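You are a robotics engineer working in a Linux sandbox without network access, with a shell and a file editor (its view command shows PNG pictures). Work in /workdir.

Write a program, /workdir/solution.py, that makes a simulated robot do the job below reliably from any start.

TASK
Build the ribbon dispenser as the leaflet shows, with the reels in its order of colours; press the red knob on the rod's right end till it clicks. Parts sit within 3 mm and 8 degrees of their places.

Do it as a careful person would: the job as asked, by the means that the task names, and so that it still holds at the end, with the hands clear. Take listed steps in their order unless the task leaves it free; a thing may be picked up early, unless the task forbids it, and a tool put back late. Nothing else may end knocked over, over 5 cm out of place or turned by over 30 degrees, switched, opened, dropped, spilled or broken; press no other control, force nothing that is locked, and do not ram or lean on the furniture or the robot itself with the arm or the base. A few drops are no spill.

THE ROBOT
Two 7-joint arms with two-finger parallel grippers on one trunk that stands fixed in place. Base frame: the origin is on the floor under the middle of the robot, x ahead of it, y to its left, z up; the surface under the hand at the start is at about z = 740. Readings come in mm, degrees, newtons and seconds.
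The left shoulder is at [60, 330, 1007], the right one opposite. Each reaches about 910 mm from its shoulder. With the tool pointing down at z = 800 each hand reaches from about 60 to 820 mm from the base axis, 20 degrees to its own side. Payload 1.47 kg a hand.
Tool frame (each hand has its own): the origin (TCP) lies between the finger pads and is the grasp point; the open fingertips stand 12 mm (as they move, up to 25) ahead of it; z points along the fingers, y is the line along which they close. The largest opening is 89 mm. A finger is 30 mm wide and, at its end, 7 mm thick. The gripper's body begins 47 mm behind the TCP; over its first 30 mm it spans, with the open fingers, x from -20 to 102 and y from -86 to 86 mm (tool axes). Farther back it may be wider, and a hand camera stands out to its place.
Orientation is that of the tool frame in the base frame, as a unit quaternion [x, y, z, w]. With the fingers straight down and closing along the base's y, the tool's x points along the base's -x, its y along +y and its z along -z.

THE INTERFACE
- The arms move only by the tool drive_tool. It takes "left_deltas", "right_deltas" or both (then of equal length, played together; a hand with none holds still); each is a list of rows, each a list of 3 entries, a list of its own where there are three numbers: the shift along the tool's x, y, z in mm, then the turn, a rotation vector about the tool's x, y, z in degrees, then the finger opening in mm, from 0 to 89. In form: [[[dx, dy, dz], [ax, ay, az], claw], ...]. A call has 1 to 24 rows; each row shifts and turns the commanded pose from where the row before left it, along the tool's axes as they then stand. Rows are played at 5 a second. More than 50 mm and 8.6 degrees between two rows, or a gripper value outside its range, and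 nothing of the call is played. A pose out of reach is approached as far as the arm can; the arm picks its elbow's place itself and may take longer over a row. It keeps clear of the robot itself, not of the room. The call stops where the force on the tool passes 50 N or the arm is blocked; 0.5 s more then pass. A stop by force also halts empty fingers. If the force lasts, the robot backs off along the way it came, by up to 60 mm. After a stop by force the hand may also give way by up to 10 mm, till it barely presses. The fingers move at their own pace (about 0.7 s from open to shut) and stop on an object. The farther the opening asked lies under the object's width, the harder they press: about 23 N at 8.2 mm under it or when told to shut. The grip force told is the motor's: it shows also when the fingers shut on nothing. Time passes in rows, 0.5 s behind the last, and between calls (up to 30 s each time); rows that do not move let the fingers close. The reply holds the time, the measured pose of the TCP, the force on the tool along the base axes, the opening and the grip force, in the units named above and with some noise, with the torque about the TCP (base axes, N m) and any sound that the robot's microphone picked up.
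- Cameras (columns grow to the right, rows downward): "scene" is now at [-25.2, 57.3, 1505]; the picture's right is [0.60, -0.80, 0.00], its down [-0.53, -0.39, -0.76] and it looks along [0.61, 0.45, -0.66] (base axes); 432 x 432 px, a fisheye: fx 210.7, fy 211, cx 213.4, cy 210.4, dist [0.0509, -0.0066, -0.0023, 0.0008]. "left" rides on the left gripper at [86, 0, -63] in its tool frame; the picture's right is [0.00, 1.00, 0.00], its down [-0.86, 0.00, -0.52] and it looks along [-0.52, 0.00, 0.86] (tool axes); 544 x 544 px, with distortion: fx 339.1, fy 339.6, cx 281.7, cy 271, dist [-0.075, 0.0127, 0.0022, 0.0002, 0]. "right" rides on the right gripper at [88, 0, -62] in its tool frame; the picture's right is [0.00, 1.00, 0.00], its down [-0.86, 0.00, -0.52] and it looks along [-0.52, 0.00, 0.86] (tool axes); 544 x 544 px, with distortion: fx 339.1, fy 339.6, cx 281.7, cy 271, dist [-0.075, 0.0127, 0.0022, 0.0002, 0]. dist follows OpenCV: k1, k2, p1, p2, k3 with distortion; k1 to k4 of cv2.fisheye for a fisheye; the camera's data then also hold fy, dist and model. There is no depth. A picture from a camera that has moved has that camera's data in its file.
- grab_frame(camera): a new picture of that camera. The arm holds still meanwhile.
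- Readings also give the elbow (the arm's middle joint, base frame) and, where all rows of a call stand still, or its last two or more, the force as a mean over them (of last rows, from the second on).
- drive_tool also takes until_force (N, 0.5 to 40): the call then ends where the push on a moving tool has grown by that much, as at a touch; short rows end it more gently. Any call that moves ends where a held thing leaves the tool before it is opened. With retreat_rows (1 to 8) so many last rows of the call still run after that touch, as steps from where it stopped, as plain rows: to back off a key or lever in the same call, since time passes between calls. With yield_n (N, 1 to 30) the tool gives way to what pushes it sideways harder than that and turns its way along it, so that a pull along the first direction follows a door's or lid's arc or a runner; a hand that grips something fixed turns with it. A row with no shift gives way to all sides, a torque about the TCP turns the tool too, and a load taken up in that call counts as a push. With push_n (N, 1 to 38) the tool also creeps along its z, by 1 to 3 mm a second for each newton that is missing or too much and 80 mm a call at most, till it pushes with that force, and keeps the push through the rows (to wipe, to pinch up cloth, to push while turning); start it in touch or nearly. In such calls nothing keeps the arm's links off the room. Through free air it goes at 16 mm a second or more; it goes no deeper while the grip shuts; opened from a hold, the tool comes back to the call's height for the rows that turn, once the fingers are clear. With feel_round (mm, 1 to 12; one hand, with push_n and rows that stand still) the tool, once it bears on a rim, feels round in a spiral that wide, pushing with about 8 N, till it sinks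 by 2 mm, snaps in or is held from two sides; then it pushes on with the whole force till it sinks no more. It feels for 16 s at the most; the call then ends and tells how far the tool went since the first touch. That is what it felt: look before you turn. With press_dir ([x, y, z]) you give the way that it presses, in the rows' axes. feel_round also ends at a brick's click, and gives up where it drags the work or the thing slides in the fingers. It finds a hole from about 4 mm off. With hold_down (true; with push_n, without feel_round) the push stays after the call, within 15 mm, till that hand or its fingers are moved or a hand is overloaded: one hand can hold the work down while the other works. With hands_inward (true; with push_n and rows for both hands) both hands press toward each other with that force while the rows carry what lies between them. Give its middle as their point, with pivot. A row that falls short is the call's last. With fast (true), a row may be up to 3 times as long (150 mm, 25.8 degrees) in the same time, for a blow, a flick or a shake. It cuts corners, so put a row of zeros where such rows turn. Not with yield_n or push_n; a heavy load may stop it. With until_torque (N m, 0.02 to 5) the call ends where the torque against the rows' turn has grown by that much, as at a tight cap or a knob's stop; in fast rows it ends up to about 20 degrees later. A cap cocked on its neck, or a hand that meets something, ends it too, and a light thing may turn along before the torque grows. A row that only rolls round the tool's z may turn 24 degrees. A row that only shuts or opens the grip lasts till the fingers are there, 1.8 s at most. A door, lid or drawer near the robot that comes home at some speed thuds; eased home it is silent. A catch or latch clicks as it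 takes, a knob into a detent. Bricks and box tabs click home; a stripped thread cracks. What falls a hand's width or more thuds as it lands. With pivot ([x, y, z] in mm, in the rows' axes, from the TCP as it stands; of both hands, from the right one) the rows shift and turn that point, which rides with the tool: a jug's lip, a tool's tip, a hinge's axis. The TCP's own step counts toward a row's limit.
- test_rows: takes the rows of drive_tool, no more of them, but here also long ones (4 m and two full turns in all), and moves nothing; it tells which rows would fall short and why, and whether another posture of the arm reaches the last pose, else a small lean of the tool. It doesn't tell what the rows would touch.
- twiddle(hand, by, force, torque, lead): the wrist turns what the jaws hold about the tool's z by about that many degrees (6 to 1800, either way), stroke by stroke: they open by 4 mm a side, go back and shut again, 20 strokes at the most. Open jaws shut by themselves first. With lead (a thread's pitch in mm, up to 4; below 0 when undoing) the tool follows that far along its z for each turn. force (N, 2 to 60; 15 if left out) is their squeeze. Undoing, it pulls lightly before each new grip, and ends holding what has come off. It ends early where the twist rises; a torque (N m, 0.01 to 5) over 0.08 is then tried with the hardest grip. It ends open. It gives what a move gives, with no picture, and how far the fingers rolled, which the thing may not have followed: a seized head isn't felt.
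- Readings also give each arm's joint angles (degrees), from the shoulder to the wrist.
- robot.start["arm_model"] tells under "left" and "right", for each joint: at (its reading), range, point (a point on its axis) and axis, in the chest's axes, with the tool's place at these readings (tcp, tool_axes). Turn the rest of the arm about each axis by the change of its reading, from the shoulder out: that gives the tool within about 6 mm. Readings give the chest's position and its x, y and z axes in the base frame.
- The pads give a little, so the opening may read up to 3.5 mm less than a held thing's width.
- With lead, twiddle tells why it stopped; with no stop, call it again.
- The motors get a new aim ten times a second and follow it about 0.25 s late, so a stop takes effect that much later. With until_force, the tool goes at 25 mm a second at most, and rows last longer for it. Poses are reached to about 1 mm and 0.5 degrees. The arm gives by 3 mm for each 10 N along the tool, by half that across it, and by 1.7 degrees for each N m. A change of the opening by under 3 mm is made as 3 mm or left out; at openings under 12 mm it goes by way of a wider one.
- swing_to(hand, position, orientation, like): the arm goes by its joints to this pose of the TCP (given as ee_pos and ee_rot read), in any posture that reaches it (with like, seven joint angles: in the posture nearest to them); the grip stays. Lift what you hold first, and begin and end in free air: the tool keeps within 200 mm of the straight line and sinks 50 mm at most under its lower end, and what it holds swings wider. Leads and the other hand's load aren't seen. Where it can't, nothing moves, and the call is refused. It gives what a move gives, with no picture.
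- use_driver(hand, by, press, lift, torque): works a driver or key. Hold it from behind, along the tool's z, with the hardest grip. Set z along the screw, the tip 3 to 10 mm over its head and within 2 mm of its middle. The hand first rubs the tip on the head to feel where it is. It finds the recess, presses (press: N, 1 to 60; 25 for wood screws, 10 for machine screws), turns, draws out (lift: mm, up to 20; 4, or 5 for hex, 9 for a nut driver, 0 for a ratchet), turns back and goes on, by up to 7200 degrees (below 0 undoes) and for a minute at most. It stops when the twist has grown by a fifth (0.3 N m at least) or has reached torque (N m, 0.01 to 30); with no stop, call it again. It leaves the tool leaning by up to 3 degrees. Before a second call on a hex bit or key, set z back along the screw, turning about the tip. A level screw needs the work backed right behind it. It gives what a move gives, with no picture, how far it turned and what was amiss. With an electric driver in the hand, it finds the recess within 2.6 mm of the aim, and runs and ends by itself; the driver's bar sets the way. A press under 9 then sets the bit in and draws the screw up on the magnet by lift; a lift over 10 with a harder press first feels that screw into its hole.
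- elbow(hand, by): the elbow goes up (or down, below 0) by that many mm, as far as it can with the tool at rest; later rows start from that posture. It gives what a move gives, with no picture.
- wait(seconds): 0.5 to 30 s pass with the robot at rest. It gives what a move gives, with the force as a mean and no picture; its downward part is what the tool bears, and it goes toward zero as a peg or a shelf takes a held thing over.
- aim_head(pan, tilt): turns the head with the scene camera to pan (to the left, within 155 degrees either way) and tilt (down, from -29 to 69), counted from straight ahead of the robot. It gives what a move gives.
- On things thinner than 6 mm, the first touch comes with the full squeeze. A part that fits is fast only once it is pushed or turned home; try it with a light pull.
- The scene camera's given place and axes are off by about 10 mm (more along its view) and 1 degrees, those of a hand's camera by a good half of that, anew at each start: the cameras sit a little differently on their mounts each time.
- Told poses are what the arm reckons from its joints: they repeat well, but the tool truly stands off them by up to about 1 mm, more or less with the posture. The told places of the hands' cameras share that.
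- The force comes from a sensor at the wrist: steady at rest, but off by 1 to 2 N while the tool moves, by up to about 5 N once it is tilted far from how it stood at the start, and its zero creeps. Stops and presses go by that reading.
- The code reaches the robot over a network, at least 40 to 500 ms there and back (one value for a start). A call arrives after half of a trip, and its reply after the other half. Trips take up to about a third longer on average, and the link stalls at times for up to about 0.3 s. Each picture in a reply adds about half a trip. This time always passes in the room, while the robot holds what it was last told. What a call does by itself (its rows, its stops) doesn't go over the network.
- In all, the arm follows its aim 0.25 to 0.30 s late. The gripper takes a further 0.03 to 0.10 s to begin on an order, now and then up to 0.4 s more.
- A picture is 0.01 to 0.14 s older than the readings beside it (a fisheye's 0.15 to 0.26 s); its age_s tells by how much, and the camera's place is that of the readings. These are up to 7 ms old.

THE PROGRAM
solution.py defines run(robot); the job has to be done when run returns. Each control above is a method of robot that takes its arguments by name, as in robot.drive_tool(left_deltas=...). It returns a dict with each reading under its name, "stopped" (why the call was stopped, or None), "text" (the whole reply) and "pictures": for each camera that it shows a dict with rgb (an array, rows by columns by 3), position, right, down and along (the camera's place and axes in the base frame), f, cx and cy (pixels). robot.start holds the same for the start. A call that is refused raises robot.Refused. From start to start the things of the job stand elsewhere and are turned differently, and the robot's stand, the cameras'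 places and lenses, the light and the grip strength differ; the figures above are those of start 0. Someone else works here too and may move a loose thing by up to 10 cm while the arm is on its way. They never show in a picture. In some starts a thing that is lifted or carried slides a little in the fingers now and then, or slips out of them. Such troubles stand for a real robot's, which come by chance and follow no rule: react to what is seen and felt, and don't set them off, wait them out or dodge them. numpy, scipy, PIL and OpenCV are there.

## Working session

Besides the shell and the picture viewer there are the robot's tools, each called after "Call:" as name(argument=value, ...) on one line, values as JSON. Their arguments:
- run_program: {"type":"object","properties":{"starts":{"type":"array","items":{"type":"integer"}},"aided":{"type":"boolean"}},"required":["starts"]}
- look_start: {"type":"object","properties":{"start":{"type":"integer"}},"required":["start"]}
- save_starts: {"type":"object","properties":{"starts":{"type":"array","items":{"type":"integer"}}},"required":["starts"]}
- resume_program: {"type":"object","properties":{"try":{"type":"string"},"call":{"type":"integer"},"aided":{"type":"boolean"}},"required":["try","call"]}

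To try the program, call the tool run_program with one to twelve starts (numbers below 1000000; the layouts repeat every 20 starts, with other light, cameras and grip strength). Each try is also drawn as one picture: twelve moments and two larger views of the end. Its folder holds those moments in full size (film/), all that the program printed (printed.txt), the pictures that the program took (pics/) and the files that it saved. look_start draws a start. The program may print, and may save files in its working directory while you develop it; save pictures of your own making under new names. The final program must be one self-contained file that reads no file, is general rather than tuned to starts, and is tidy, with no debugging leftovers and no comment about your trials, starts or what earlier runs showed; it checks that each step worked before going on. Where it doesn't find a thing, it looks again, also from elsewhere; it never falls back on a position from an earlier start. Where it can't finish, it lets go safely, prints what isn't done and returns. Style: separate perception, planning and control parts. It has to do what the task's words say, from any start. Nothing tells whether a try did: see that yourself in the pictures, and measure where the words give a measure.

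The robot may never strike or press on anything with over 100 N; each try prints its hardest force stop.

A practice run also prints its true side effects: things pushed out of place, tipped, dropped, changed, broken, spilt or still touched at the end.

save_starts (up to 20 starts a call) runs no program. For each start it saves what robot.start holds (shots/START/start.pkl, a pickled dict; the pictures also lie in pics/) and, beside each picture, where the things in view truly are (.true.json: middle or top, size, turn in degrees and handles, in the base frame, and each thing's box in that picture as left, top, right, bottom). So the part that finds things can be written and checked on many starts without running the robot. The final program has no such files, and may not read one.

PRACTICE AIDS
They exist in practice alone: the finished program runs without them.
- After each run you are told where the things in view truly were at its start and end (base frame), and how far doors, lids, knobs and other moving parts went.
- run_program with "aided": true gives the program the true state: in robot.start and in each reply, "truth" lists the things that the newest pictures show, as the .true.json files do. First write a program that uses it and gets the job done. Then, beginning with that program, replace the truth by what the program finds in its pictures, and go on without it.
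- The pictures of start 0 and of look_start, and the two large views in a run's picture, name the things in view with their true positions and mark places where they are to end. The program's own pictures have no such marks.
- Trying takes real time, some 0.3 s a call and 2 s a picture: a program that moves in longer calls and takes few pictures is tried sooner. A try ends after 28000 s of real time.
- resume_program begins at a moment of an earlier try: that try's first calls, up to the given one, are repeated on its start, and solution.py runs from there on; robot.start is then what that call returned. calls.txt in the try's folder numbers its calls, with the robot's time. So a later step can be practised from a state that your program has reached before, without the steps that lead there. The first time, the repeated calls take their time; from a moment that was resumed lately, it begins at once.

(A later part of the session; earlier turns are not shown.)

```bash
cd /workdir; cat src/g_job.py; cat src/z_dev.py; cat dev/build.py
```

```text
# ---------------------------------------------------------------------------
# The job
# ---------------------------------------------------------------------------

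ATTEMPTS = 5
MISHAPS = 12
HOVER = 70.0                                    # how far back a hand stops to look before it grips
TOOL_SLACK = (0.5, 0.5, 0.5, 0.12, 0.12, 0.12)     # how far a tool may stand off its reading
SURVEY = [("left", (520, 230), 440, 12, 17), ("right", (520, -120), 440, -3, 17),
          ("left", (680, 260), 440, 15, 30), ("right", (680, -60), 400, 0, 30),
          ("left", (600, 520), 440, 25, 25), ("right", (450, -260), 300, -70, 15),
          ("left", (450, 330), 330, 60, 15), ("right", (450, 20), 320, -25, 15),
          ("right", (450, -200), 330, -40, 15), ("left", (480, 100), 280, 35, 25)]
ON_BOARD = {"reel": (1.5, 0.7, 0.5, 0, 2, 2), "divider": (0.5, 0.5, 0.5, 0.7, 2, 1), "cheek": (0.5, 0.5, 0.5, 0.7, 2, 1),
            "rod": (3, 0.7, 0.7, 0, 0.4, 0.4), "knob": (3, 0.7, 0.7, 0, 2, 2), "bar": (2, 0.7, 0.7, 0, 0.4, 0.4)}
# From a part's place on the board: where it waits to be gauged, from how far to the side it is watched there, the height
# from which it is lowered, and the shifts by which it is tried till it goes in.
PLATE_APPROACH = ((0, 0, 46), 70, 12.5, ((0, 0), (0, -0.7), (0, 0.7), (0.6, 0), (-0.6, 0), (0, -1.4), (0, 1.4),
                                         (0.7, 0.7), (-0.7, -0.7), (0.7, -0.7), (-0.7, 0.7)))
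APPROACH = {"cheek": PLATE_APPROACH, "divider": PLATE_APPROACH,
            "reel": ((0, 0, 51), 0, 45, ((0, 0), (1.2, 0), (-1.2, 0), (2.4, 0), (-2.4, 0))),
            "bar": ((0, -22, 45), 50, 13, ((0, 0), (0, -0.7), (0, 0.7), (0, -1.4), (0, 1.4)))}
OFFSETS = ((0, 0), (0, 0), (1.2, 0), (-1.2, 0), (0, 1.2), (0, -1.2))    # by which the rod and the knob are tried
BOARD_FRONT = Box([-92, -45, BOARD_TOP], [92, 0, BOARD_TOP]).lattice(15.0)
# Shut fingers behind the rod's head and behind the knob.
BACKSTOP = holds((-ROD_HALF - FINGER_HALF, 0, 0), (14,), 0, (0,), (0,))[0][1]
PUSHER = holds((KNOB_HALF + FINGER_HALF, 0, 0), (14,), 0, (180,), (0,))[0][1]


class Trouble(Exception):
    """Something that the robot can't put right."""


class Lost(Exception):
    """A part is not where it ought to be."""

    def __init__(self, part):
        super().__init__(f"the {part.kind} is not seen in its place")
        self.part = part


class Job:
    def __init__(self, robot):
        self.arms, self.scene = Arms(robot), Scene()
        self.planner = Planner(self.scene, self.arms)
        self.tools, self.latest, self.hold = {}, {}, {}
        self.order, self.clicked = None, False

    @property
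    def board(self):
        return self.scene.the("board")

    # Moving and looking

    def travel(self, hand, goal, opening):
        """Takes a hand to the goal by a clear way, if it can; the other hand makes room if it has to."""
        poses, short = self.planner.route(hand, goal, opening)
        if short > 0 or not self.arms.can_play(hand, poses):
            self.retire(OTHER[hand])
            poses, short = self.planner.route(hand, goal, opening)
        if not poses:
            return False
        self.arms.claw[hand] = opening
        amiss = self.arms.play(hand, poses + poses[-1:])
        if amiss:
            self.arms.glide(hand, [raised(self.arms.aim[hand], 30)])
        self.arms.raise_elbow(hand)
        return not amiss

    def move(self, hand, goal, opening=None):
        for attempt in range(4):
            if self.travel(hand, goal, self.arms.claw[hand] if opening is None else opening):
                return
            if attempt:
                self.retire(hand)
        raise Trouble(f"the {hand} hand can't get to where it is needed")

    def retire(self, hand):
        self.arms.play(hand, self.planner.route(hand, self.planner.rest(hand), self.arms.claw[hand])[0])
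        self.arms.raise_elbow(hand)

    def look(self, *hands):
        for hand in HANDS:
            if hand not in self.tools or sum(apart(self.tools[hand][0].pose, self.arms.pose(hand))) > 0.4:
                self.tools[hand] = [Link(self.arms.pose(hand)), Link(np.eye(4), TOOL_SLACK)]
        openings = {hand: self.arms.width(hand) for hand in HANDS}
        for hand in hands:
            self.latest[hand] = View(self.arms.picture(hand), hand, self.scene.mounts[hand], self.scene.lenses[hand],
                                     dict(self.tools), openings)
        return [self.latest[hand] for hand in hands]

    def watch(self, hand, points, yaw, pitch, distance=260):
        """Looks at the points, toward about this yaw."""
        wishes = [(abs(a) / 15 + abs(b) / 10 + c / 30, distance + c, yaw + a, pitch + b)
                  for a in range(-45, 46, 15) for b in (-20, -10, 0, 8) for c in (0, 30, 60, 100)]
        for tool in itertools.islice(self.planner.vantages(hand, self.latest[hand], points, wishes), 15):
            poses, short = self.planner.route(hand, tool, OPEN)
            if short <= 0 and self.arms.can_play(hand, poses) and self.travel(hand, tool, OPEN):
                break
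        return self.look(hand)

    def watch_board(self, hand, points, yaw, pitch):
        """The same, with the points and the yaw given in the board's frame."""
        return self.watch(hand, carry(self.board.pose(), points), yaw + yaw_of(self.board.pose()), pitch)

    def look_round(self, spot):
        """Looks at a spot on the table from four sides."""
        points, views = spot + Box([-60, -60, 0], [60, 60, 0]).lattice(30.0), []
        for hand in HANDS:
            self.retire(OTHER[hand])
            for side in (130, 60):
                views += self.watch(hand, points, bearing(hand, shift(*spot)) + SIDE[hand] * side, 25, 280)
        return views

    def survey(self):
        """Finds the cameras' places, the things, and the order of the colours."""
        scene, views = self.scene, []
        for hand, spot, *where in SURVEY:
            self.move(hand, looking_at([*spot, scene.height], *where), OPEN)
            views += self.look(hand)
        scene.sight_cameras(views)
        for kind in ("board", *SEATS):
            if not scene.find(views, kind):
                raise Trouble(f"the {kind} is not to be seen")
        scene.calibrate(views)
        scene.learn_colours(views)
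        scene.find_leaflets(views)
        self.order = scene.read_order(views)
        if not self.order:
            raise Trouble("the leaflet can't be read")
        return views

    def search(self, carrier):
        """Looks over the table for the board or a holder that is no longer where it was."""
        spot = carrier.pose()[:3, 3]
        hand = min(HANDS, key=lambda hand: (self.planner.held_by(hand) is not None, -SIDE[hand] * spot[1]))
        self.retire(OTHER[hand])
        views = []
        for side in (0, 70, -70):
            toward = bearing(hand, shift(*spot)) + SIDE[hand] * 25
            self.move(hand, looking_at(spot + [0, side, 0], 380, toward, 18), OPEN)
            views += self.look(hand)
            if self.scene.find(views, carrier.kind) and self.scene.follow(views, carrier):
                return
        raise Trouble(f"the {carrier.kind} is not to be seen")

    # Taking and putting

    def take(self, hand, part, choose):
        """Grips a thing and lifts it. choose gives the turn of the thing and the hold on it."""
        arms, grip = self.arms, GRIPS[part.kind]
        for _ in range(ATTEMPTS):
            way, hold = choose()
            if not self.reach(hand, part, way @ hold, grip.opening):
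                continue
            start, unladen = arms.aim[hand], arms.force(hand)[2]
            if arms.grip(hand, grip.width):
                seat = part.parent, part.link.pose, part.link.spread
                part.put(hand, inverse(hold), grip.play)
                self.hold[hand] = hold
                if self.draw_out(hand, unladen - grip.weight):
                    if part is not self.board:
                        arms.glide(hand, [raised(arms.aim[hand], 16)], step=8)
                    return
                arms.glide(hand, [start], step=3)
                part.put(*seat)
            arms.set_claw(hand, grip.opening)
            arms.glide(hand, [backed(arms.aim[hand], 50)])
        raise Trouble(f"the {part.kind} can't be gripped")

    def reach(self, hand, part, hold, opening):
        """Brings the open fingers to a hold on a thing, looking on the way whether it stays. Tells whether it did."""
        arms, scene = self.arms, self.scene
        carrier = part if part is self.board else part.parent
        tool = part.pose() @ hold
        self.move(hand, backed(tool, HOVER), OPEN)
        for back, leeway in ((self.planner.standoff(part, tool, opening), 12), (3, 5), (0, 3)):
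            views, planned = self.look(hand), tool
            seen = scene.follow(views, carrier) and scene.sees(views, part)
            if seen and part.kind == "knob" and back > 3 and scene.shows_bore(views[0], part):
                part.put(carrier, part.link.pose @ HALF_TURN, part.link.spread)
            tool = part.pose() @ hold
            if not seen or sum(apart(tool, planned)) > leeway:
                break
            arms.claw[hand] = opening
            if back > 3:
                blocked = arms.glide(hand, [backed(tool, back)], step=8)
            elif back:
                blocked = arms.feel(hand, backed(tool, back), step=10)
            else:
                arms.trim(hand, tool, -3 * tool[:3, 2], within=0.5)
                blocked = arms.feel(hand, tool)
                if not blocked:
                    return True
            if blocked:
                break
        arms.glide(hand, [backed(planned, HOVER)])
        if not seen:
            self.search(carrier)
        return False

    def draw_out(self, hand, least_force):
        """Lifts a gripped thing. Stops and says so if it is too heavy, because its holder comes along."""
        for rise in (8, 14):
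            self.arms.wiggle(hand, rise * UP, 6)
            if self.arms.force(hand)[2] < least_force - 0.45:
                return False
        return True

    def let_go(self, hand, part, parent, pose, spread):
        self.arms.set_claw(hand, GRIPS[part.kind].release)
        part.put(parent, pose, spread)
        self.arms.glide(hand, [backed(self.arms.aim[hand], 50)], step=12)

    def gauge(self, hand, part, points, yaw):
        """Measures board and held part with both cameras, the free one looking from about this side. Returns what turns
        a wished pose of the part on the board into the tool's pose, or None if they were not both seen."""
        views = self.watch_board(OTHER[hand], points, yaw, 55) + self.look(hand)
        if not self.scene.follow(views, self.board):
            self.search(self.board)
            return None
        if not self.scene.gauge(views, part):
            return None
        self.scene.settle(views, [self.board, part] + self.scene.load(self.board), ((2, 2),))
        tools = views[0].tools
        tail = inverse(part.pose(tools)) @ tools[hand][0].pose
        return lambda pose: self.board.pose() @ pose @ tail

    def bring(self, hand, part, waiting, points, yaw):
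        """Holds a part at a pose on the board and gauges it there, with these points of the board in view."""
        for aside in (0, 0, -25, 25, 0):
            tool = self.board.pose() @ waiting @ inverse(part.link.pose)
            if apart(tool, self.arms.aim[hand])[0] > 15:
                self.move(hand, raised(tool, 18))
            self.arms.feel(hand, tool)
            tool_for = self.gauge(hand, part, points, yaw + aside)
            if tool_for and apart(tool_for(waiting), self.arms.aim[hand])[0] < 15:
                return tool_for
        raise Trouble(f"the {part.kind} is not seen between the fingers")

    def confirm(self, hand, part):
        """Makes sure that a part is seen where it was put."""
        views = self.look(hand)
        for yaw in (70, 110, None):
            if not self.scene.follow(views, self.board):
                self.search(self.board)
            elif self.scene.sees(views, part):
                return
            if yaw:
                self.retire(OTHER[hand])
                views = self.watch_board(hand, carry(part.link.pose, part.shape.core), yaw, 35)
        raise Lost(part)

    def board_stays(self, hand, before):
        """Tells from a new picture whether the board still stands where it did."""
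        return self.scene.follow(self.look(hand), self.board) and apart(before, self.board.pose())[0] < 3.5

    def set_board(self, views):
        """Turns the board's front to the robot, at a site that leaves room for both hands."""
        board, grip, planner = self.board, GRIPS["board"], self.planner
        site = planner.site(self.scene.bare(views))
        if sum(apart(site, board.pose())) < 1:
            return

        def cost(hand, hold):
            return sum(planner.best_way(hand, pose, grip.ways, hold, grip.opening, [board])[0]
                       for pose in (board.pose(), site))

        hand, hold = min(((hand, hold) for hand in HANDS for _, hold in grip.holds), key=lambda option: cost(*option))
        self.take(hand, board, lambda: (np.eye(4), hold))
        self.move(hand, raised(site, 20) @ hold)
        self.arms.feel(hand, raised(site, -4) @ hold, force=4, step=4)
        self.let_go(hand, board, self.scene.table, inverse(self.scene.table.pose()) @ site, ON_TABLE)
        self.move(hand, backed(site @ hold, HOVER + 30), OPEN)
        if not self.scene.follow(self.look(hand), board):
            self.search(board)

    def fetch(self, hand, part, place):
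        self.take(hand, part, lambda: self.planner.grasp(hand, part, place)[1:])
        return place @ self.planner.place_way(hand, part, place, self.hold[hand])[1]

    def lower_in(self, hand, part, place):
        """Takes a part and lowers it into its place on the board."""
        waiting, side, gate, offsets = APPROACH[part.kind]
        place = self.fetch(hand, part, place)
        waiting = shift(*waiting) @ place
        points = np.vstack([carry(waiting, part.shape.core[:60]), carry(place, part.shape.core[:20])])
        for _ in range(ATTEMPTS):
            tool_for, before = self.bring(hand, part, waiting, points, 90 + side * SIDE[hand]), self.board.pose()
            tools = [tool_for(shift(x + self.leaning(part, place), y) @ place) for x, y in offsets]
            self.arms.feel(hand, tool_for(waiting))
            if self.peck(hand, tools, gate) and self.board_stays(OTHER[hand], before):
                self.let_go(hand, part, self.board, place, ON_BOARD[part.kind])
                return self.confirm(OTHER[hand], part)
            self.arms.glide(hand, [raised(self.arms.aim[hand], gate), raised(tool_for(waiting), 20)], step=8)
        raise Trouble(f"the {part.kind} does not go into its place")

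    def peck(self, hand, tools, gate):
        """Comes gently down to each of these poses in turn, from the gate's height. Tells whether one was reached."""
< truncated lines 302-309 >
...ing(self, part, place):
        """How far along the board the tops of the plates on both sides of a reel's place lean."""
        tops = [carry(plate.link.pose, [0, 0, 50])[0] - place[0, 3] for plate in self.scene.load(self.board)
                if plate.kind in ("cheek", "divider") and abs(plate.link.pose[0, 3] - place[0, 3]) < PITCH]
        return np.clip(np.mean(tops), -1.2, 1.2) if part.kind == "reel" else 0.0

    # The steps of the leaflet

    def set_plates(self):
        for kind, slot in (("cheek", 5), ("cheek", 0), ("divider", 1), ("divider", 2), ("divider", 3), ("divider", 4)):
            spare = [part for part in self.scene.all_of(kind) if part.parent is not self.board]
            if not self.filled(SLOTS[slot]):
                self.lower_in("right", min(spare, key=lambda part: part.pose()[0, 3]), SLOTS[slot])

    def set_reels(self):
        for reel, bay in zip(self.order, BAYS):
            if reel.parent is not self.board:
                self.lower_in("left", reel, bay)

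    def thread_rod(self):
        """Pushes the rod in from the left while the other hand watches that the board stays."""
        arms, rod = self.arms, self.scene.the("rod")
        if rod.parent is self.board:
            return
        place, shaft = self.fetch("left", rod, ROD_PLACE), ROD_HALF - ROD_NECK
        waiting = shift(-shaft - 12) @ place
        points = carry(waiting, np.linspace(0, 100, 30)[:, None] * [1, 0, 0] + [0, 0, 5])
        for y, z in OFFSETS:
            tool_for, target = self.bring("left", rod, waiting, points, 90), shift(0, y, z) @ place
            tip, along = carry(rod.link.pose, [ROD_HALF, 0, 0]), self.board.pose()[:3, 0]
            arms.trim("left", tool_for(shift(-shaft - 3) @ target), -3 * along, 0.5, tip)
            self.watch_board("right", BOARD_FRONT, 90, 50)
            if self.push_rod([tool_for(shift(-out) @ target) for out in (163, 132, 101, 70, 39, 8, 0)]):
                self.let_go("left", rod, self.board, place, ON_BOARD["rod"])
                return self.confirm("right", rod)
            arms.glide("left", [tool_for(waiting)], step=8)
        raise Trouble("the rod does not go through")

    def push_rod(self, strokes):
        """Goes from pose to pose, each a plate farther. Tells whether the rod went in and not the board along."""
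        self.scene.follow(self.look("right"), self.board)
        start = self.board.pose()
        for tool in strokes[:-1]:
            self.arms.feel("left", tool, step=6)
            if not self.board_stays("right", start) or apart(tool, self.arms.pose("left"))[0] > 3:
                return False
        self.arms.feel("left", strokes[-1], force=3, step=3)
        return True

    def set_knob(self):
        """Slides the knob over the rod's tip, while the other hand's shut fingers back the rod's head."""
        arms, rod, knob = self.arms, self.scene.the("rod"), self.scene.the("knob")
        if knob.parent is self.board:
            return
        place = self.fetch("right", knob, KNOB_PLACE)
        waiting = shift(50, 0, 10) @ place
        points = carry(waiting, circle(-KNOB_HALF - 1, 8)[::4])
        for y, z in OFFSETS:
            tool_for = self.bring("right", knob, waiting, points, 30)
            tip = carry(rod.link.pose, [ROD_HALF, 0, 0])
            target = shift(0, y + tip[1] - place[1, 3], z + tip[2] - place[2, 3]) @ place
            arms.feel("right", tool_for(shift(24) @ target))
            self.close_in("left", ROD_PLACE @ BACKSTOP)
            arms.trim("right", tool_for(shift(18) @ target), 3 * self.board.pose()[:3, 0], 0.6)
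            arms.feel("right", tool_for(shift(2.5) @ target), force=6, step=2)
            if apart(tool_for(target), arms.pose("right"))[0] < 6:
                arms.set_claw("right", GRIPS["knob"].release)
                knob.put(self.board, shift(2) @ place, ON_BOARD["knob"])
                arms.glide("right", [tool_for(shift(32) @ place)], step=10)
                return
            arms.glide("right", [tool_for(shift(30) @ target)], step=5)
            self.draw_back("left")
        raise Trouble("the knob does not go on the rod")

    def close_in(self, hand, pose):
        """Brings the shut fingers from outside to a pose at the board's end."""
        tool, outside = (self.board.pose() @ shift(-SIDE[hand] * out) @ pose for out in (0, 12))
        if apart(outside, self.arms.aim[hand])[0] > 25:
            self.move(hand, raised(outside, 45), 0)
        self.arms.set_claw(hand, 0)
        self.arms.feel(hand, outside, tool, force=6, step=4)

    def draw_back(self, hand):
        outside = shift(*-SIDE[hand] * 10 * self.board.pose()[:3, 0]) @ self.arms.aim[hand]
        self.arms.glide(hand, [outside, raised(outside, 50)], step=12)

    def press_knob(self):
        """Presses the knob home between the shut fingers of both hands, till it clicks."""
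        knob = self.scene.the("knob")
        for _ in range(3):
            if self.clicked:
                return
            snaps = self.arms.snaps
            self.close_in("left", ROD_PLACE @ BACKSTOP)
            self.close_in("right", shift(2) @ KNOB_PLACE @ PUSHER)
            self.arms.squeeze()
            self.clicked = self.arms.snaps > snaps
            for hand in HANDS:
                self.draw_back(hand)
            knob.put(self.board, KNOB_PLACE, ON_BOARD["knob"])
            self.watch_board("right", carry(KNOB_PLACE, knob.shape.core), 110, 35)
            self.confirm("right", knob)
        if not self.clicked:
            raise Trouble("the knob does not click")

    def set_bar(self):
        bar = self.scene.the("bar")
        if bar.parent is not self.board:
            self.lower_in(min(HANDS, key=lambda hand: self.planner.grasp(hand, bar, BAR_PLACE)[0]), bar, BAR_PLACE)

    def filled(self, place):
        return any(apart(part.link.pose, place)[0] < 5 for part in self.scene.load(self.board))

    def build(self):
        views = self.survey()
        steps = [lambda: self.set_board(views), self.set_plates, self.set_reels, self.thread_rod, self.set_knob,
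                 self.press_knob, self.set_bar]
        for _ in range(MISHAPS):
            try:
                while steps:
                    steps[0]()
                    del steps[0]
                break
            except Slipped as slip:
                self.recover(self.planner.held_by(slip.hand))
            except Lost as loss:
                self.recover(loss.part)
        for hand in HANDS:
            self.retire(hand)

    def recover(self, part):
        spot = part.pose({hand: [Link(self.arms.pose(hand))] for hand in HANDS})[:3, 3]
        if part.in_hand():
            self.arms.glide(part.parent, [raised(self.arms.aim[part.parent], 50)])
        part.put(self.scene.table, shift(*spot[:2]), ON_TABLE)
        if part is self.board:
            return self.search(part)
        self.look_round(np.r_[spot[:2], self.scene.height])
        raise Trouble(f"the {part.kind} fell")


def run(robot):
    job = Job(robot)
    try:
        job.build()
    except (Trouble, Slipped) as trouble:
        print("Not done:", trouble)


# ======================= development only =======================
import pickle, time, base64, zlib, traceback, os
np.set_printoptions(precision=2, suppress=True, linewidth=200)
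DEV = dict(calls=0, log=[], job=None, snaps=[], truth=None, t0=time.time())
def log(*a):
    j = DEV['job']
    DEV['log'].append('[%d %.0f] ' % (DEV['calls'], j.arms.reading['t'] if j else 0) + ' '.join(str(x) for x in a))
def state_of(job):
    S = job.scene; L = lambda l: (l.pose, l.mean, l.spread)
    par = lambda t: t.parent if t.parent in HANDS else -1 if t.parent is S.table else S.things.index(t.parent)
    return dict(things=[(t.kind, par(t), L(t.link), t.colour) for t in S.things], mounts={h: L(S.mounts[h]) for h in HANDS},
                lenses={h: S.lenses[h].error for h in HANDS}, table=L(S.table.link), leaflets=S.leaflets,
                order=[S.things.index(r) for r in job.order] if job.order else None, aim=dict(job.arms.aim), claw=dict(job.arms.claw), holding=dict(job.arms.holding),
                extra={k: copy.deepcopy(v) for k, v in vars(job).items() if k not in ('arms', 'scene', 'planner', 'tools', 'latest', 'order')},
                reading={k: v for k, v in job.arms.reading.items() if k not in ('pictures', 'truth', 'arm_model')})
def restore(job, st):
    S = job.scene
    def setl(l, v): l.pose, l.mean, l.spread = v
    S.things = [Thing(k, None, np.eye(4), (0,) * 6) for k, *_ in st['things']]
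    for t, (k, p, l, c) in zip(S.things, st['things']):
        t.parent = p if p in HANDS else S.table if p == -1 else S.things[p]; setl(t.link, l); t.colour = c
    for h in HANDS: setl(S.mounts[h], st['mounts'][h]); S.lenses[h].error = st['lenses'][h]
    setl(S.table.link, st['table']); S.leaflets = st['leaflets']
    job.order = [S.things[i] for i in st['order']] if st['order'] else None
    job.arms.aim, job.arms.claw = dict(st['aim']), dict(st['claw'])
    vars(job).update(st['extra']); job.arms.holding = dict(st.get('holding', {}))
class Rec:
    def __init__(s, robot): s.r = robot; s.start = robot.start; s.Refused = robot.Refused
    def __getattr__(s, name):
        def call(**kw):
            DEV['calls'] += 1
            out = getattr(s.r, name)(**kw)
            if out.get('truth'): DEV['truth'] = out['truth']
            DEV['last'] = out
            return out
        return call
def _wrap(cls, name, after=None, before=None):
    f = getattr(cls, name)
    def g(self, *a, **k):
        if before: before(self, *a, **k)
        out = f(self, *a, **k)
        if after: after(self, out, *a, **k)
        return out
    setattr(cls, name, g)
KNOWN = ('t:', 'left', 'right', 'chest', 'head pan')
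def _played(A, out, hand, poses, **o):
    if not poses: return
    e = untwist(inverse(poses[-1]) @ A.pose(hand)); e[:3] = A.pose(hand)[:3, 3] - poses[-1][:3, 3]
    extra = [l for l in A.reading['text'].split('\n') if not l.startswith(KNOWN) and not l.startswith('stopped')]
    log(' ', hand[0], len(poses), o or '', 'p', A.pose(hand)[:3, 3].round(1), 'e', e.round(1), 'F', A.force(hand), 'w', A.width(hand), 'STOP ' + out[:70] if out else '', *extra)
_wrap(Arms, 'play', _played)
def _driven(A, out, legs, **o):
    if len(legs) > 1: log('  both', o.get('push_n'), *[x for h in HANDS for x in (A.pose(h)[:3, 3].round(1), A.force(h))], A.reading['stopped'], 'snaps', A.snaps)
_wrap(Arms, 'drive', _driven)
_wrap(Arms, 'can_play', lambda A, out, h, p: out or log('cannot', h, p[-1][:3, 3].round(), DEV['last']['text'][:150]))
_re = Arms.raise_elbow
def _relb(A, h):
    n, e = DEV['calls'], A.reading[h + '_elbow']; _re(A, h)
    if DEV['calls'] > n: log('  elbow', h, np.round(e), np.round(A.reading[h + '_elbow']), np.round(A.reading[h + '_joint angles']), (A.pose(h) - A.aim[h])[:3, 3].round(1))
Arms.raise_elbow = _relb
_ch = Arms.check_holds
def _chk(A):
    try: _ch(A)
    except Slipped as e:
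        log('SLIPPED', e.hand, A.pose(e.hand)[:3, 3].round(), A.reading['stopped']); raise
Arms.check_holds = _chk
def _looked(job, out, *hands):
    n = DEV['calls'] - len(hands)
    for v in out: n += 1; v.n = n
    DEV['snaps'].append(dict(call=DEV['calls'], state=state_of(job), truth=DEV['truth'], views=[dict(n=v.n, hand=v.hand, pic={k: x for k, x in v.picture.items() if k != 'rgb'}, openings=v.openings, tools={h: [l.pose for l in c] for h, c in v.tools.items()}) for v in out]))
_wrap(Job, 'look', _looked)
def _ns(views): return [v.n for v in views]
def _pp(p): return '%s yaw %.1f' % (p[:3, 3].round(1), yaw_of(p))
_wrap(Scene, 'follow', lambda S, out, views, c: log('follow', _ns(views), c.kind, out, _pp(c.pose()), 'moved', c.link.strayed()[[0, 1, 5]], 'agree %.2f' % agreement(traces_of(views, [c] + S.load(c), S.things)), 'slack', *[views[0].tools[v.hand][1].strayed() for v in views]))
_wrap(Scene, 'gauge', lambda S, out, views, p: log('gauge', _ns(views), p.kind, out, untwist(DEV['job'].hold[p.parent] @ p.link.pose), 'agree', *['%.2f' % agreement(traces_of([v], [p], S.things)) for v in views]))
_wrap(Scene, 'sees', lambda S, out, views, p: log('sees', _ns(views), p.kind, out, p.link.strayed(), 'agree %.2f' % agreement(traces_of(views, [p], S.things))))
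_wrap(Scene, 'find', lambda S, out, views, k: log('find', k, out, _pp(S.the(k).pose()) if out else ''))
_wrap(Scene, 'shows_bore', lambda S, out, v, k: log('bore', v.n, out))
_wrap(Planner, 'site', lambda P, out, *a: log('site', _pp(out)))
_wrap(Planner, 'grasp', lambda P, out, h, p, pl: log('grasp', h, p.kind, 'cost %.1f' % out[0], 'way', untwist(out[1])[3:].round(), 'hold', untwist(out[2] @ inverse(FINGERS_DOWN))[3:].round()))
_wrap(Planner, 'route', lambda P, out, h, *a: out[1] and log('route', h, 'short', out[1]))
def _step(name):
    def before(job, *a, **k):
        log('==', name, *[x.kind for x in a if isinstance(x, Thing)], 'real %.0f cpu %.0f' % (time.time() - DEV['t0'], time.process_time()))
        DEV.setdefault('marks', {})[DEV['calls']] = (name, state_of(job))
    if hasattr(Job, name): _wrap(Job, name, before=before)
for _n in ('set_board', 'lower_in', 'thread_rod', 'set_knob', 'press_knob', 'search', 'inspect', 'recover', 'give_up'): _step(_n)
_init = Job.__init__
def _new(job, robot):
    _init(job, robot); DEV['job'] = job
    if RESUME:
        DEV['calls'], st = pickle.loads(zlib.decompress(base64.b64decode(RESUME)))
        restore(job, st); job.arms.reading = st['reading']
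        for h in HANDS: job.latest[h] = View(dict(st['pics'][h], rgb=np.zeros((544, 544, 3), np.uint8)), h, job.scene.mounts[h], job.scene.lenses[h], {g: [Link()] for g in HANDS}, {})
        job.survey = lambda: None; job.set_board = lambda *a: None
Job.__init__ = _new
_run = run
def run(robot):
    try: _run(Rec(robot))
    except Exception: print(traceback.format_exc()[-900:])
    finally:
        log('end real %.0f cpu %.0f' % (time.time() - DEV['t0'], time.process_time()))
        DEV.setdefault('marks', {})[DEV['calls']] = ('end', state_of(DEV['job']))
        open('log.txt', 'w').write('\n'.join(DEV['log']) + '\n')
        pickle.dump(dict(snaps=DEV['snaps'], marks=DEV['marks']), open('snaps.pkl', 'wb'))
        print(DEV['log'][-1])
"""build.py [final] | [RUN CALL] [extra.py]"""
import sys,glob,pickle,zlib,base64
a=sys.argv[1:]
src=''.join(open(f).read() for f in sorted(glob.glob('/workdir/src/[a-y]_*.py')))
if a[:1]!=['final']:
    extra=open(a.pop()).read() if a and a[-1].endswith('.py') else ''
    res=None
    if a:
        d=pickle.load(open(glob.glob(f'/workdir/runs/{a[0]}*/snaps.pkl')[0],'rb')); st=d['marks'][int(a[1])][1]
        st['pics']={v['hand']:v['pic'] for s in d['snaps'] for v in s['views']}
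        res=base64.b64encode(zlib.compress(pickle.dumps((int(a[1]),st)))).decode()
    src+='\nRESUME=%r\n'%res+open('/workdir/src/z_dev.py').read()+'\n'+extra
open('/workdir/solution.py','w').write(src)
compile(src,'s','exec')
```

```bash
cd /workdir; sed -n 296,312p src/g_job.py; cat dev/lg.sh dev/snap.py dev/lib.py dev/ed.py; ls dev runs shots; python3 dev/build.py
```

```text
                return self.confirm(OTHER[hand], part)
            self.arms.glide(hand, [raised(self.arms.aim[hand], gate), raised(tool_for(waiting), 20)], step=8)
        raise Trouble(f"the {part.kind} does not go into its place")

    def peck(self, hand, tools, gate):
        """Comes gently down to each of these poses in turn, from the gate's height. Tells whether one was reached."""
        for tool in tools:
            self.arms.feel(hand, raised(tool, gate), raised(tool, -3), step=3.5)
            short = self.arms.pose(hand)[2, 3] - tool[2, 3]
            if short < 2 or short > gate:
                return short < 2
        return False

    def leaning(self, part, place):
        """How far along the board the tops of the plates on both sides of a reel's place lean."""
        tops = [carry(plate.link.pose, [0, 0, 50])[0] - place[0, 3] for plate in self.scene.load(self.board)
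                if plate.kind in ("cheek", "divider") and abs(plate.link.pose[0, 3] - place[0, 3]) < PITCH]
#!/bin/bash
# lg.sh run from to
awk -v a=$2 -v b=$3 '{n=substr($1,2)+0; if(n>=a&&n<=b)print}' /workdir/runs/$1*/log.txt | sed 's/STOP stopped in row/STOP row/; s/(.* hand): the force on.*much//; s/{.until_force.: /f/; s/ slack.*//; s/  */ /g; s/\[ /[/g' | cut -c1-170
exec(open('/workdir/dev/lib.py').read())
_z=open('/workdir/src/z_dev.py').read()
exec(_z[_z.index('def restore'):_z.index('class Rec')])
class Fake:
    def __init__(s,r): s.start=r
_cache={}
def snaps(run):
    d=glob.glob(f'/workdir/runs/{run}*/snaps.pkl')[0]
    if d not in _cache: _cache[d]=pickle.load(open(d,'rb'))
    return os.path.dirname(d),_cache[d]
def picfile(d,D,n):
    ns=[v['n'] for s in D['snaps'] for v in s['views']]
    fs=sorted((f for f in glob.glob(d+'/pics/*.png') if 'scene' not in f),key=lambda f:int(os.path.basename(f).split('_')[0]))
    return fs[len(fs)-len(ns)+ns.index(n)]
def load(run,*calls):
    """Job in the state of the last of these looks, with their views."""
    d,D=snaps(run); sn=[s for s in D['snaps'] if any(v['n'] in calls for v in s['views'])]
    st=sn[-1]['state']; J=Job(Fake(st['reading'])); restore(J,st); views=[]; made={}
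    for s in sn:
        for v in s['views']:
            if v['n'] not in calls: continue
            rgb=np.array(Image.open(picfile(d,D,v['n'])).convert('RGB'))
            tools={h:made.setdefault((h,c[0].tobytes()),[Link(c[0]),Link(np.eye(4),TOOL_SLACK)]) for h,c in v['tools'].items()}
            w=View(dict(v['pic'],rgb=rgb),v['hand'],J.scene.mounts[v['hand']],J.scene.lenses[v['hand']],tools,v['openings']); w.n=v['n']; views.append(w); J.latest[w.hand]=w
    J.truth=sn[-1]['truth']
    return J,views
def show(J,views,things=None,centre=None,r=130,sc=3,cols=None,out='/workdir/pics/a.png',raw=False):
    S=J.scene; tr=traces_of(views,things or S.things,S.things); ims=[]
    for v in views:
        for t in ([[],tr] if raw else [tr]):
            im=draw(v,t,sc,rot=False)
            if centre is not None:
                c=np.clip(v.project(np.array([centre]))[0],r,544-r).astype(int); im=im[(c[1]-r)*sc:(c[1]+r)*sc,(c[0]-r)*sc:(c[0]+r)*sc]
            ims.append(im[::-1,::-1])
    tile(ims,cols or min(len(ims),2),out)
import sys,pickle,glob,time,os
for _f in sorted(glob.glob('/workdir/src/[a-y]_*.py')): exec(compile(open(_f).read(),_f,'exec'))
from PIL import Image
np.set_printoptions(precision=2,suppress=True,linewidth=200)
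def toolpose(r,h):
    T=shift(*r[h+'_ee_pos']); T[:3,:3]=Rotation.from_quat(r[h+'_ee_rot']).as_matrix(); return T
def draw(v,traces,sc=2,rot=True):
    im=cv2.resize(v.rgb,None,fx=sc,fy=sc,interpolation=cv2.INTER_CUBIC)
    for t in traces:
        if t.view is v and len(t.points)>2:
            off,w=t.measure(2.5); _,uv,_=t.project()
            for p,o,c in zip(uv,off,w):
                cv2.circle(im,tuple(np.round((p+.5)*sc-.5).astype(int).tolist()),1 if sc>1.5 else 0,(0,255,0) if abs(o)<.8 and c>.3 else (255,0,255) if c>.3 else (0,160,255),-1)
    return np.ascontiguousarray(im[::-1,::-1]) if rot else im
def tile(ims,cols,out='/workdir/pics/a.png'):
    h=max(i.shape[0] for i in ims); w=max(i.shape[1] for i in ims); W=np.zeros((h*((len(ims)+cols-1)//cols),w*cols,3),np.uint8)
    for k,i in enumerate(ims): W[k//cols*h:k//cols*h+i.shape[0],k%cols*w:k%cols*w+i.shape[1]]=i
    Image.fromarray(W).save(out)
def truth_of(s):
    T={}
    for f in sorted(glob.glob(f'/workdir/data/s{s}/[lr]?.pkl')):
        for t in pickle.load(open(f,'rb'))['truth']: T[(t['name'],round(t['centre'][0]),round(t['centre'][1]))]=t
    return list(T.values())
A,B,C,D,E,F,G=['/workdir/src/'+n for n in('a_geometry.py','b_models.py','c_sight.py','d_scene.py','e_planning.py','f_control.py','g_job.py')]; Z='/workdir/src/z_dev.py'
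def sub(f,a,b):
    s=open(f).read(); assert a in s,a; open(f,'w').write(s.replace(a,b,1))
def block(f,a,b,new):
    s=open(f).read(); i=s.index(a); j=s.index(b,i) if b else len(s); open(f,'w').write(s[:i]+new+s[j:])
dev:
ba.py
base.py
build.py
cal1_0.pkl
cal1_1.pkl
cal2_1.pkl
cal_left.pkl
cal_right.pkl
cam.py
ctl0.py
ed.py
fit0.py
fit1.py
fit2.py
fit3.py
fitcore.py
lg.sh
lib.py
mont.py
snap.py
t1.py
t2.py
t3.py
t4.py
t5.py
t6.py
t7.py
t8.py

runs:
002_start0
003_start0
004_start3
005_start1
006_start1
007_start0
007_start1
007_start2
007_start3
007_start4
007_start5
007_start6
007_start7
007_start8
007_start9
008_start10
008_start11
008_start12
008_start13
008_start14
008_start15
008_start16
008_start17
008_start18
008_start19
009_start0
010_start0
010_start1
010_start2
010_start3
011_start4
011_start5
011_start6
011_start7
012_start4
013_start4
014_start7
015_start22
015_start25
015_start26
015_start28
016_start0

shots:
0
1
10
11
12
13
14
15
16
17
18
19
2
3
4
5
6
7
8
9
```

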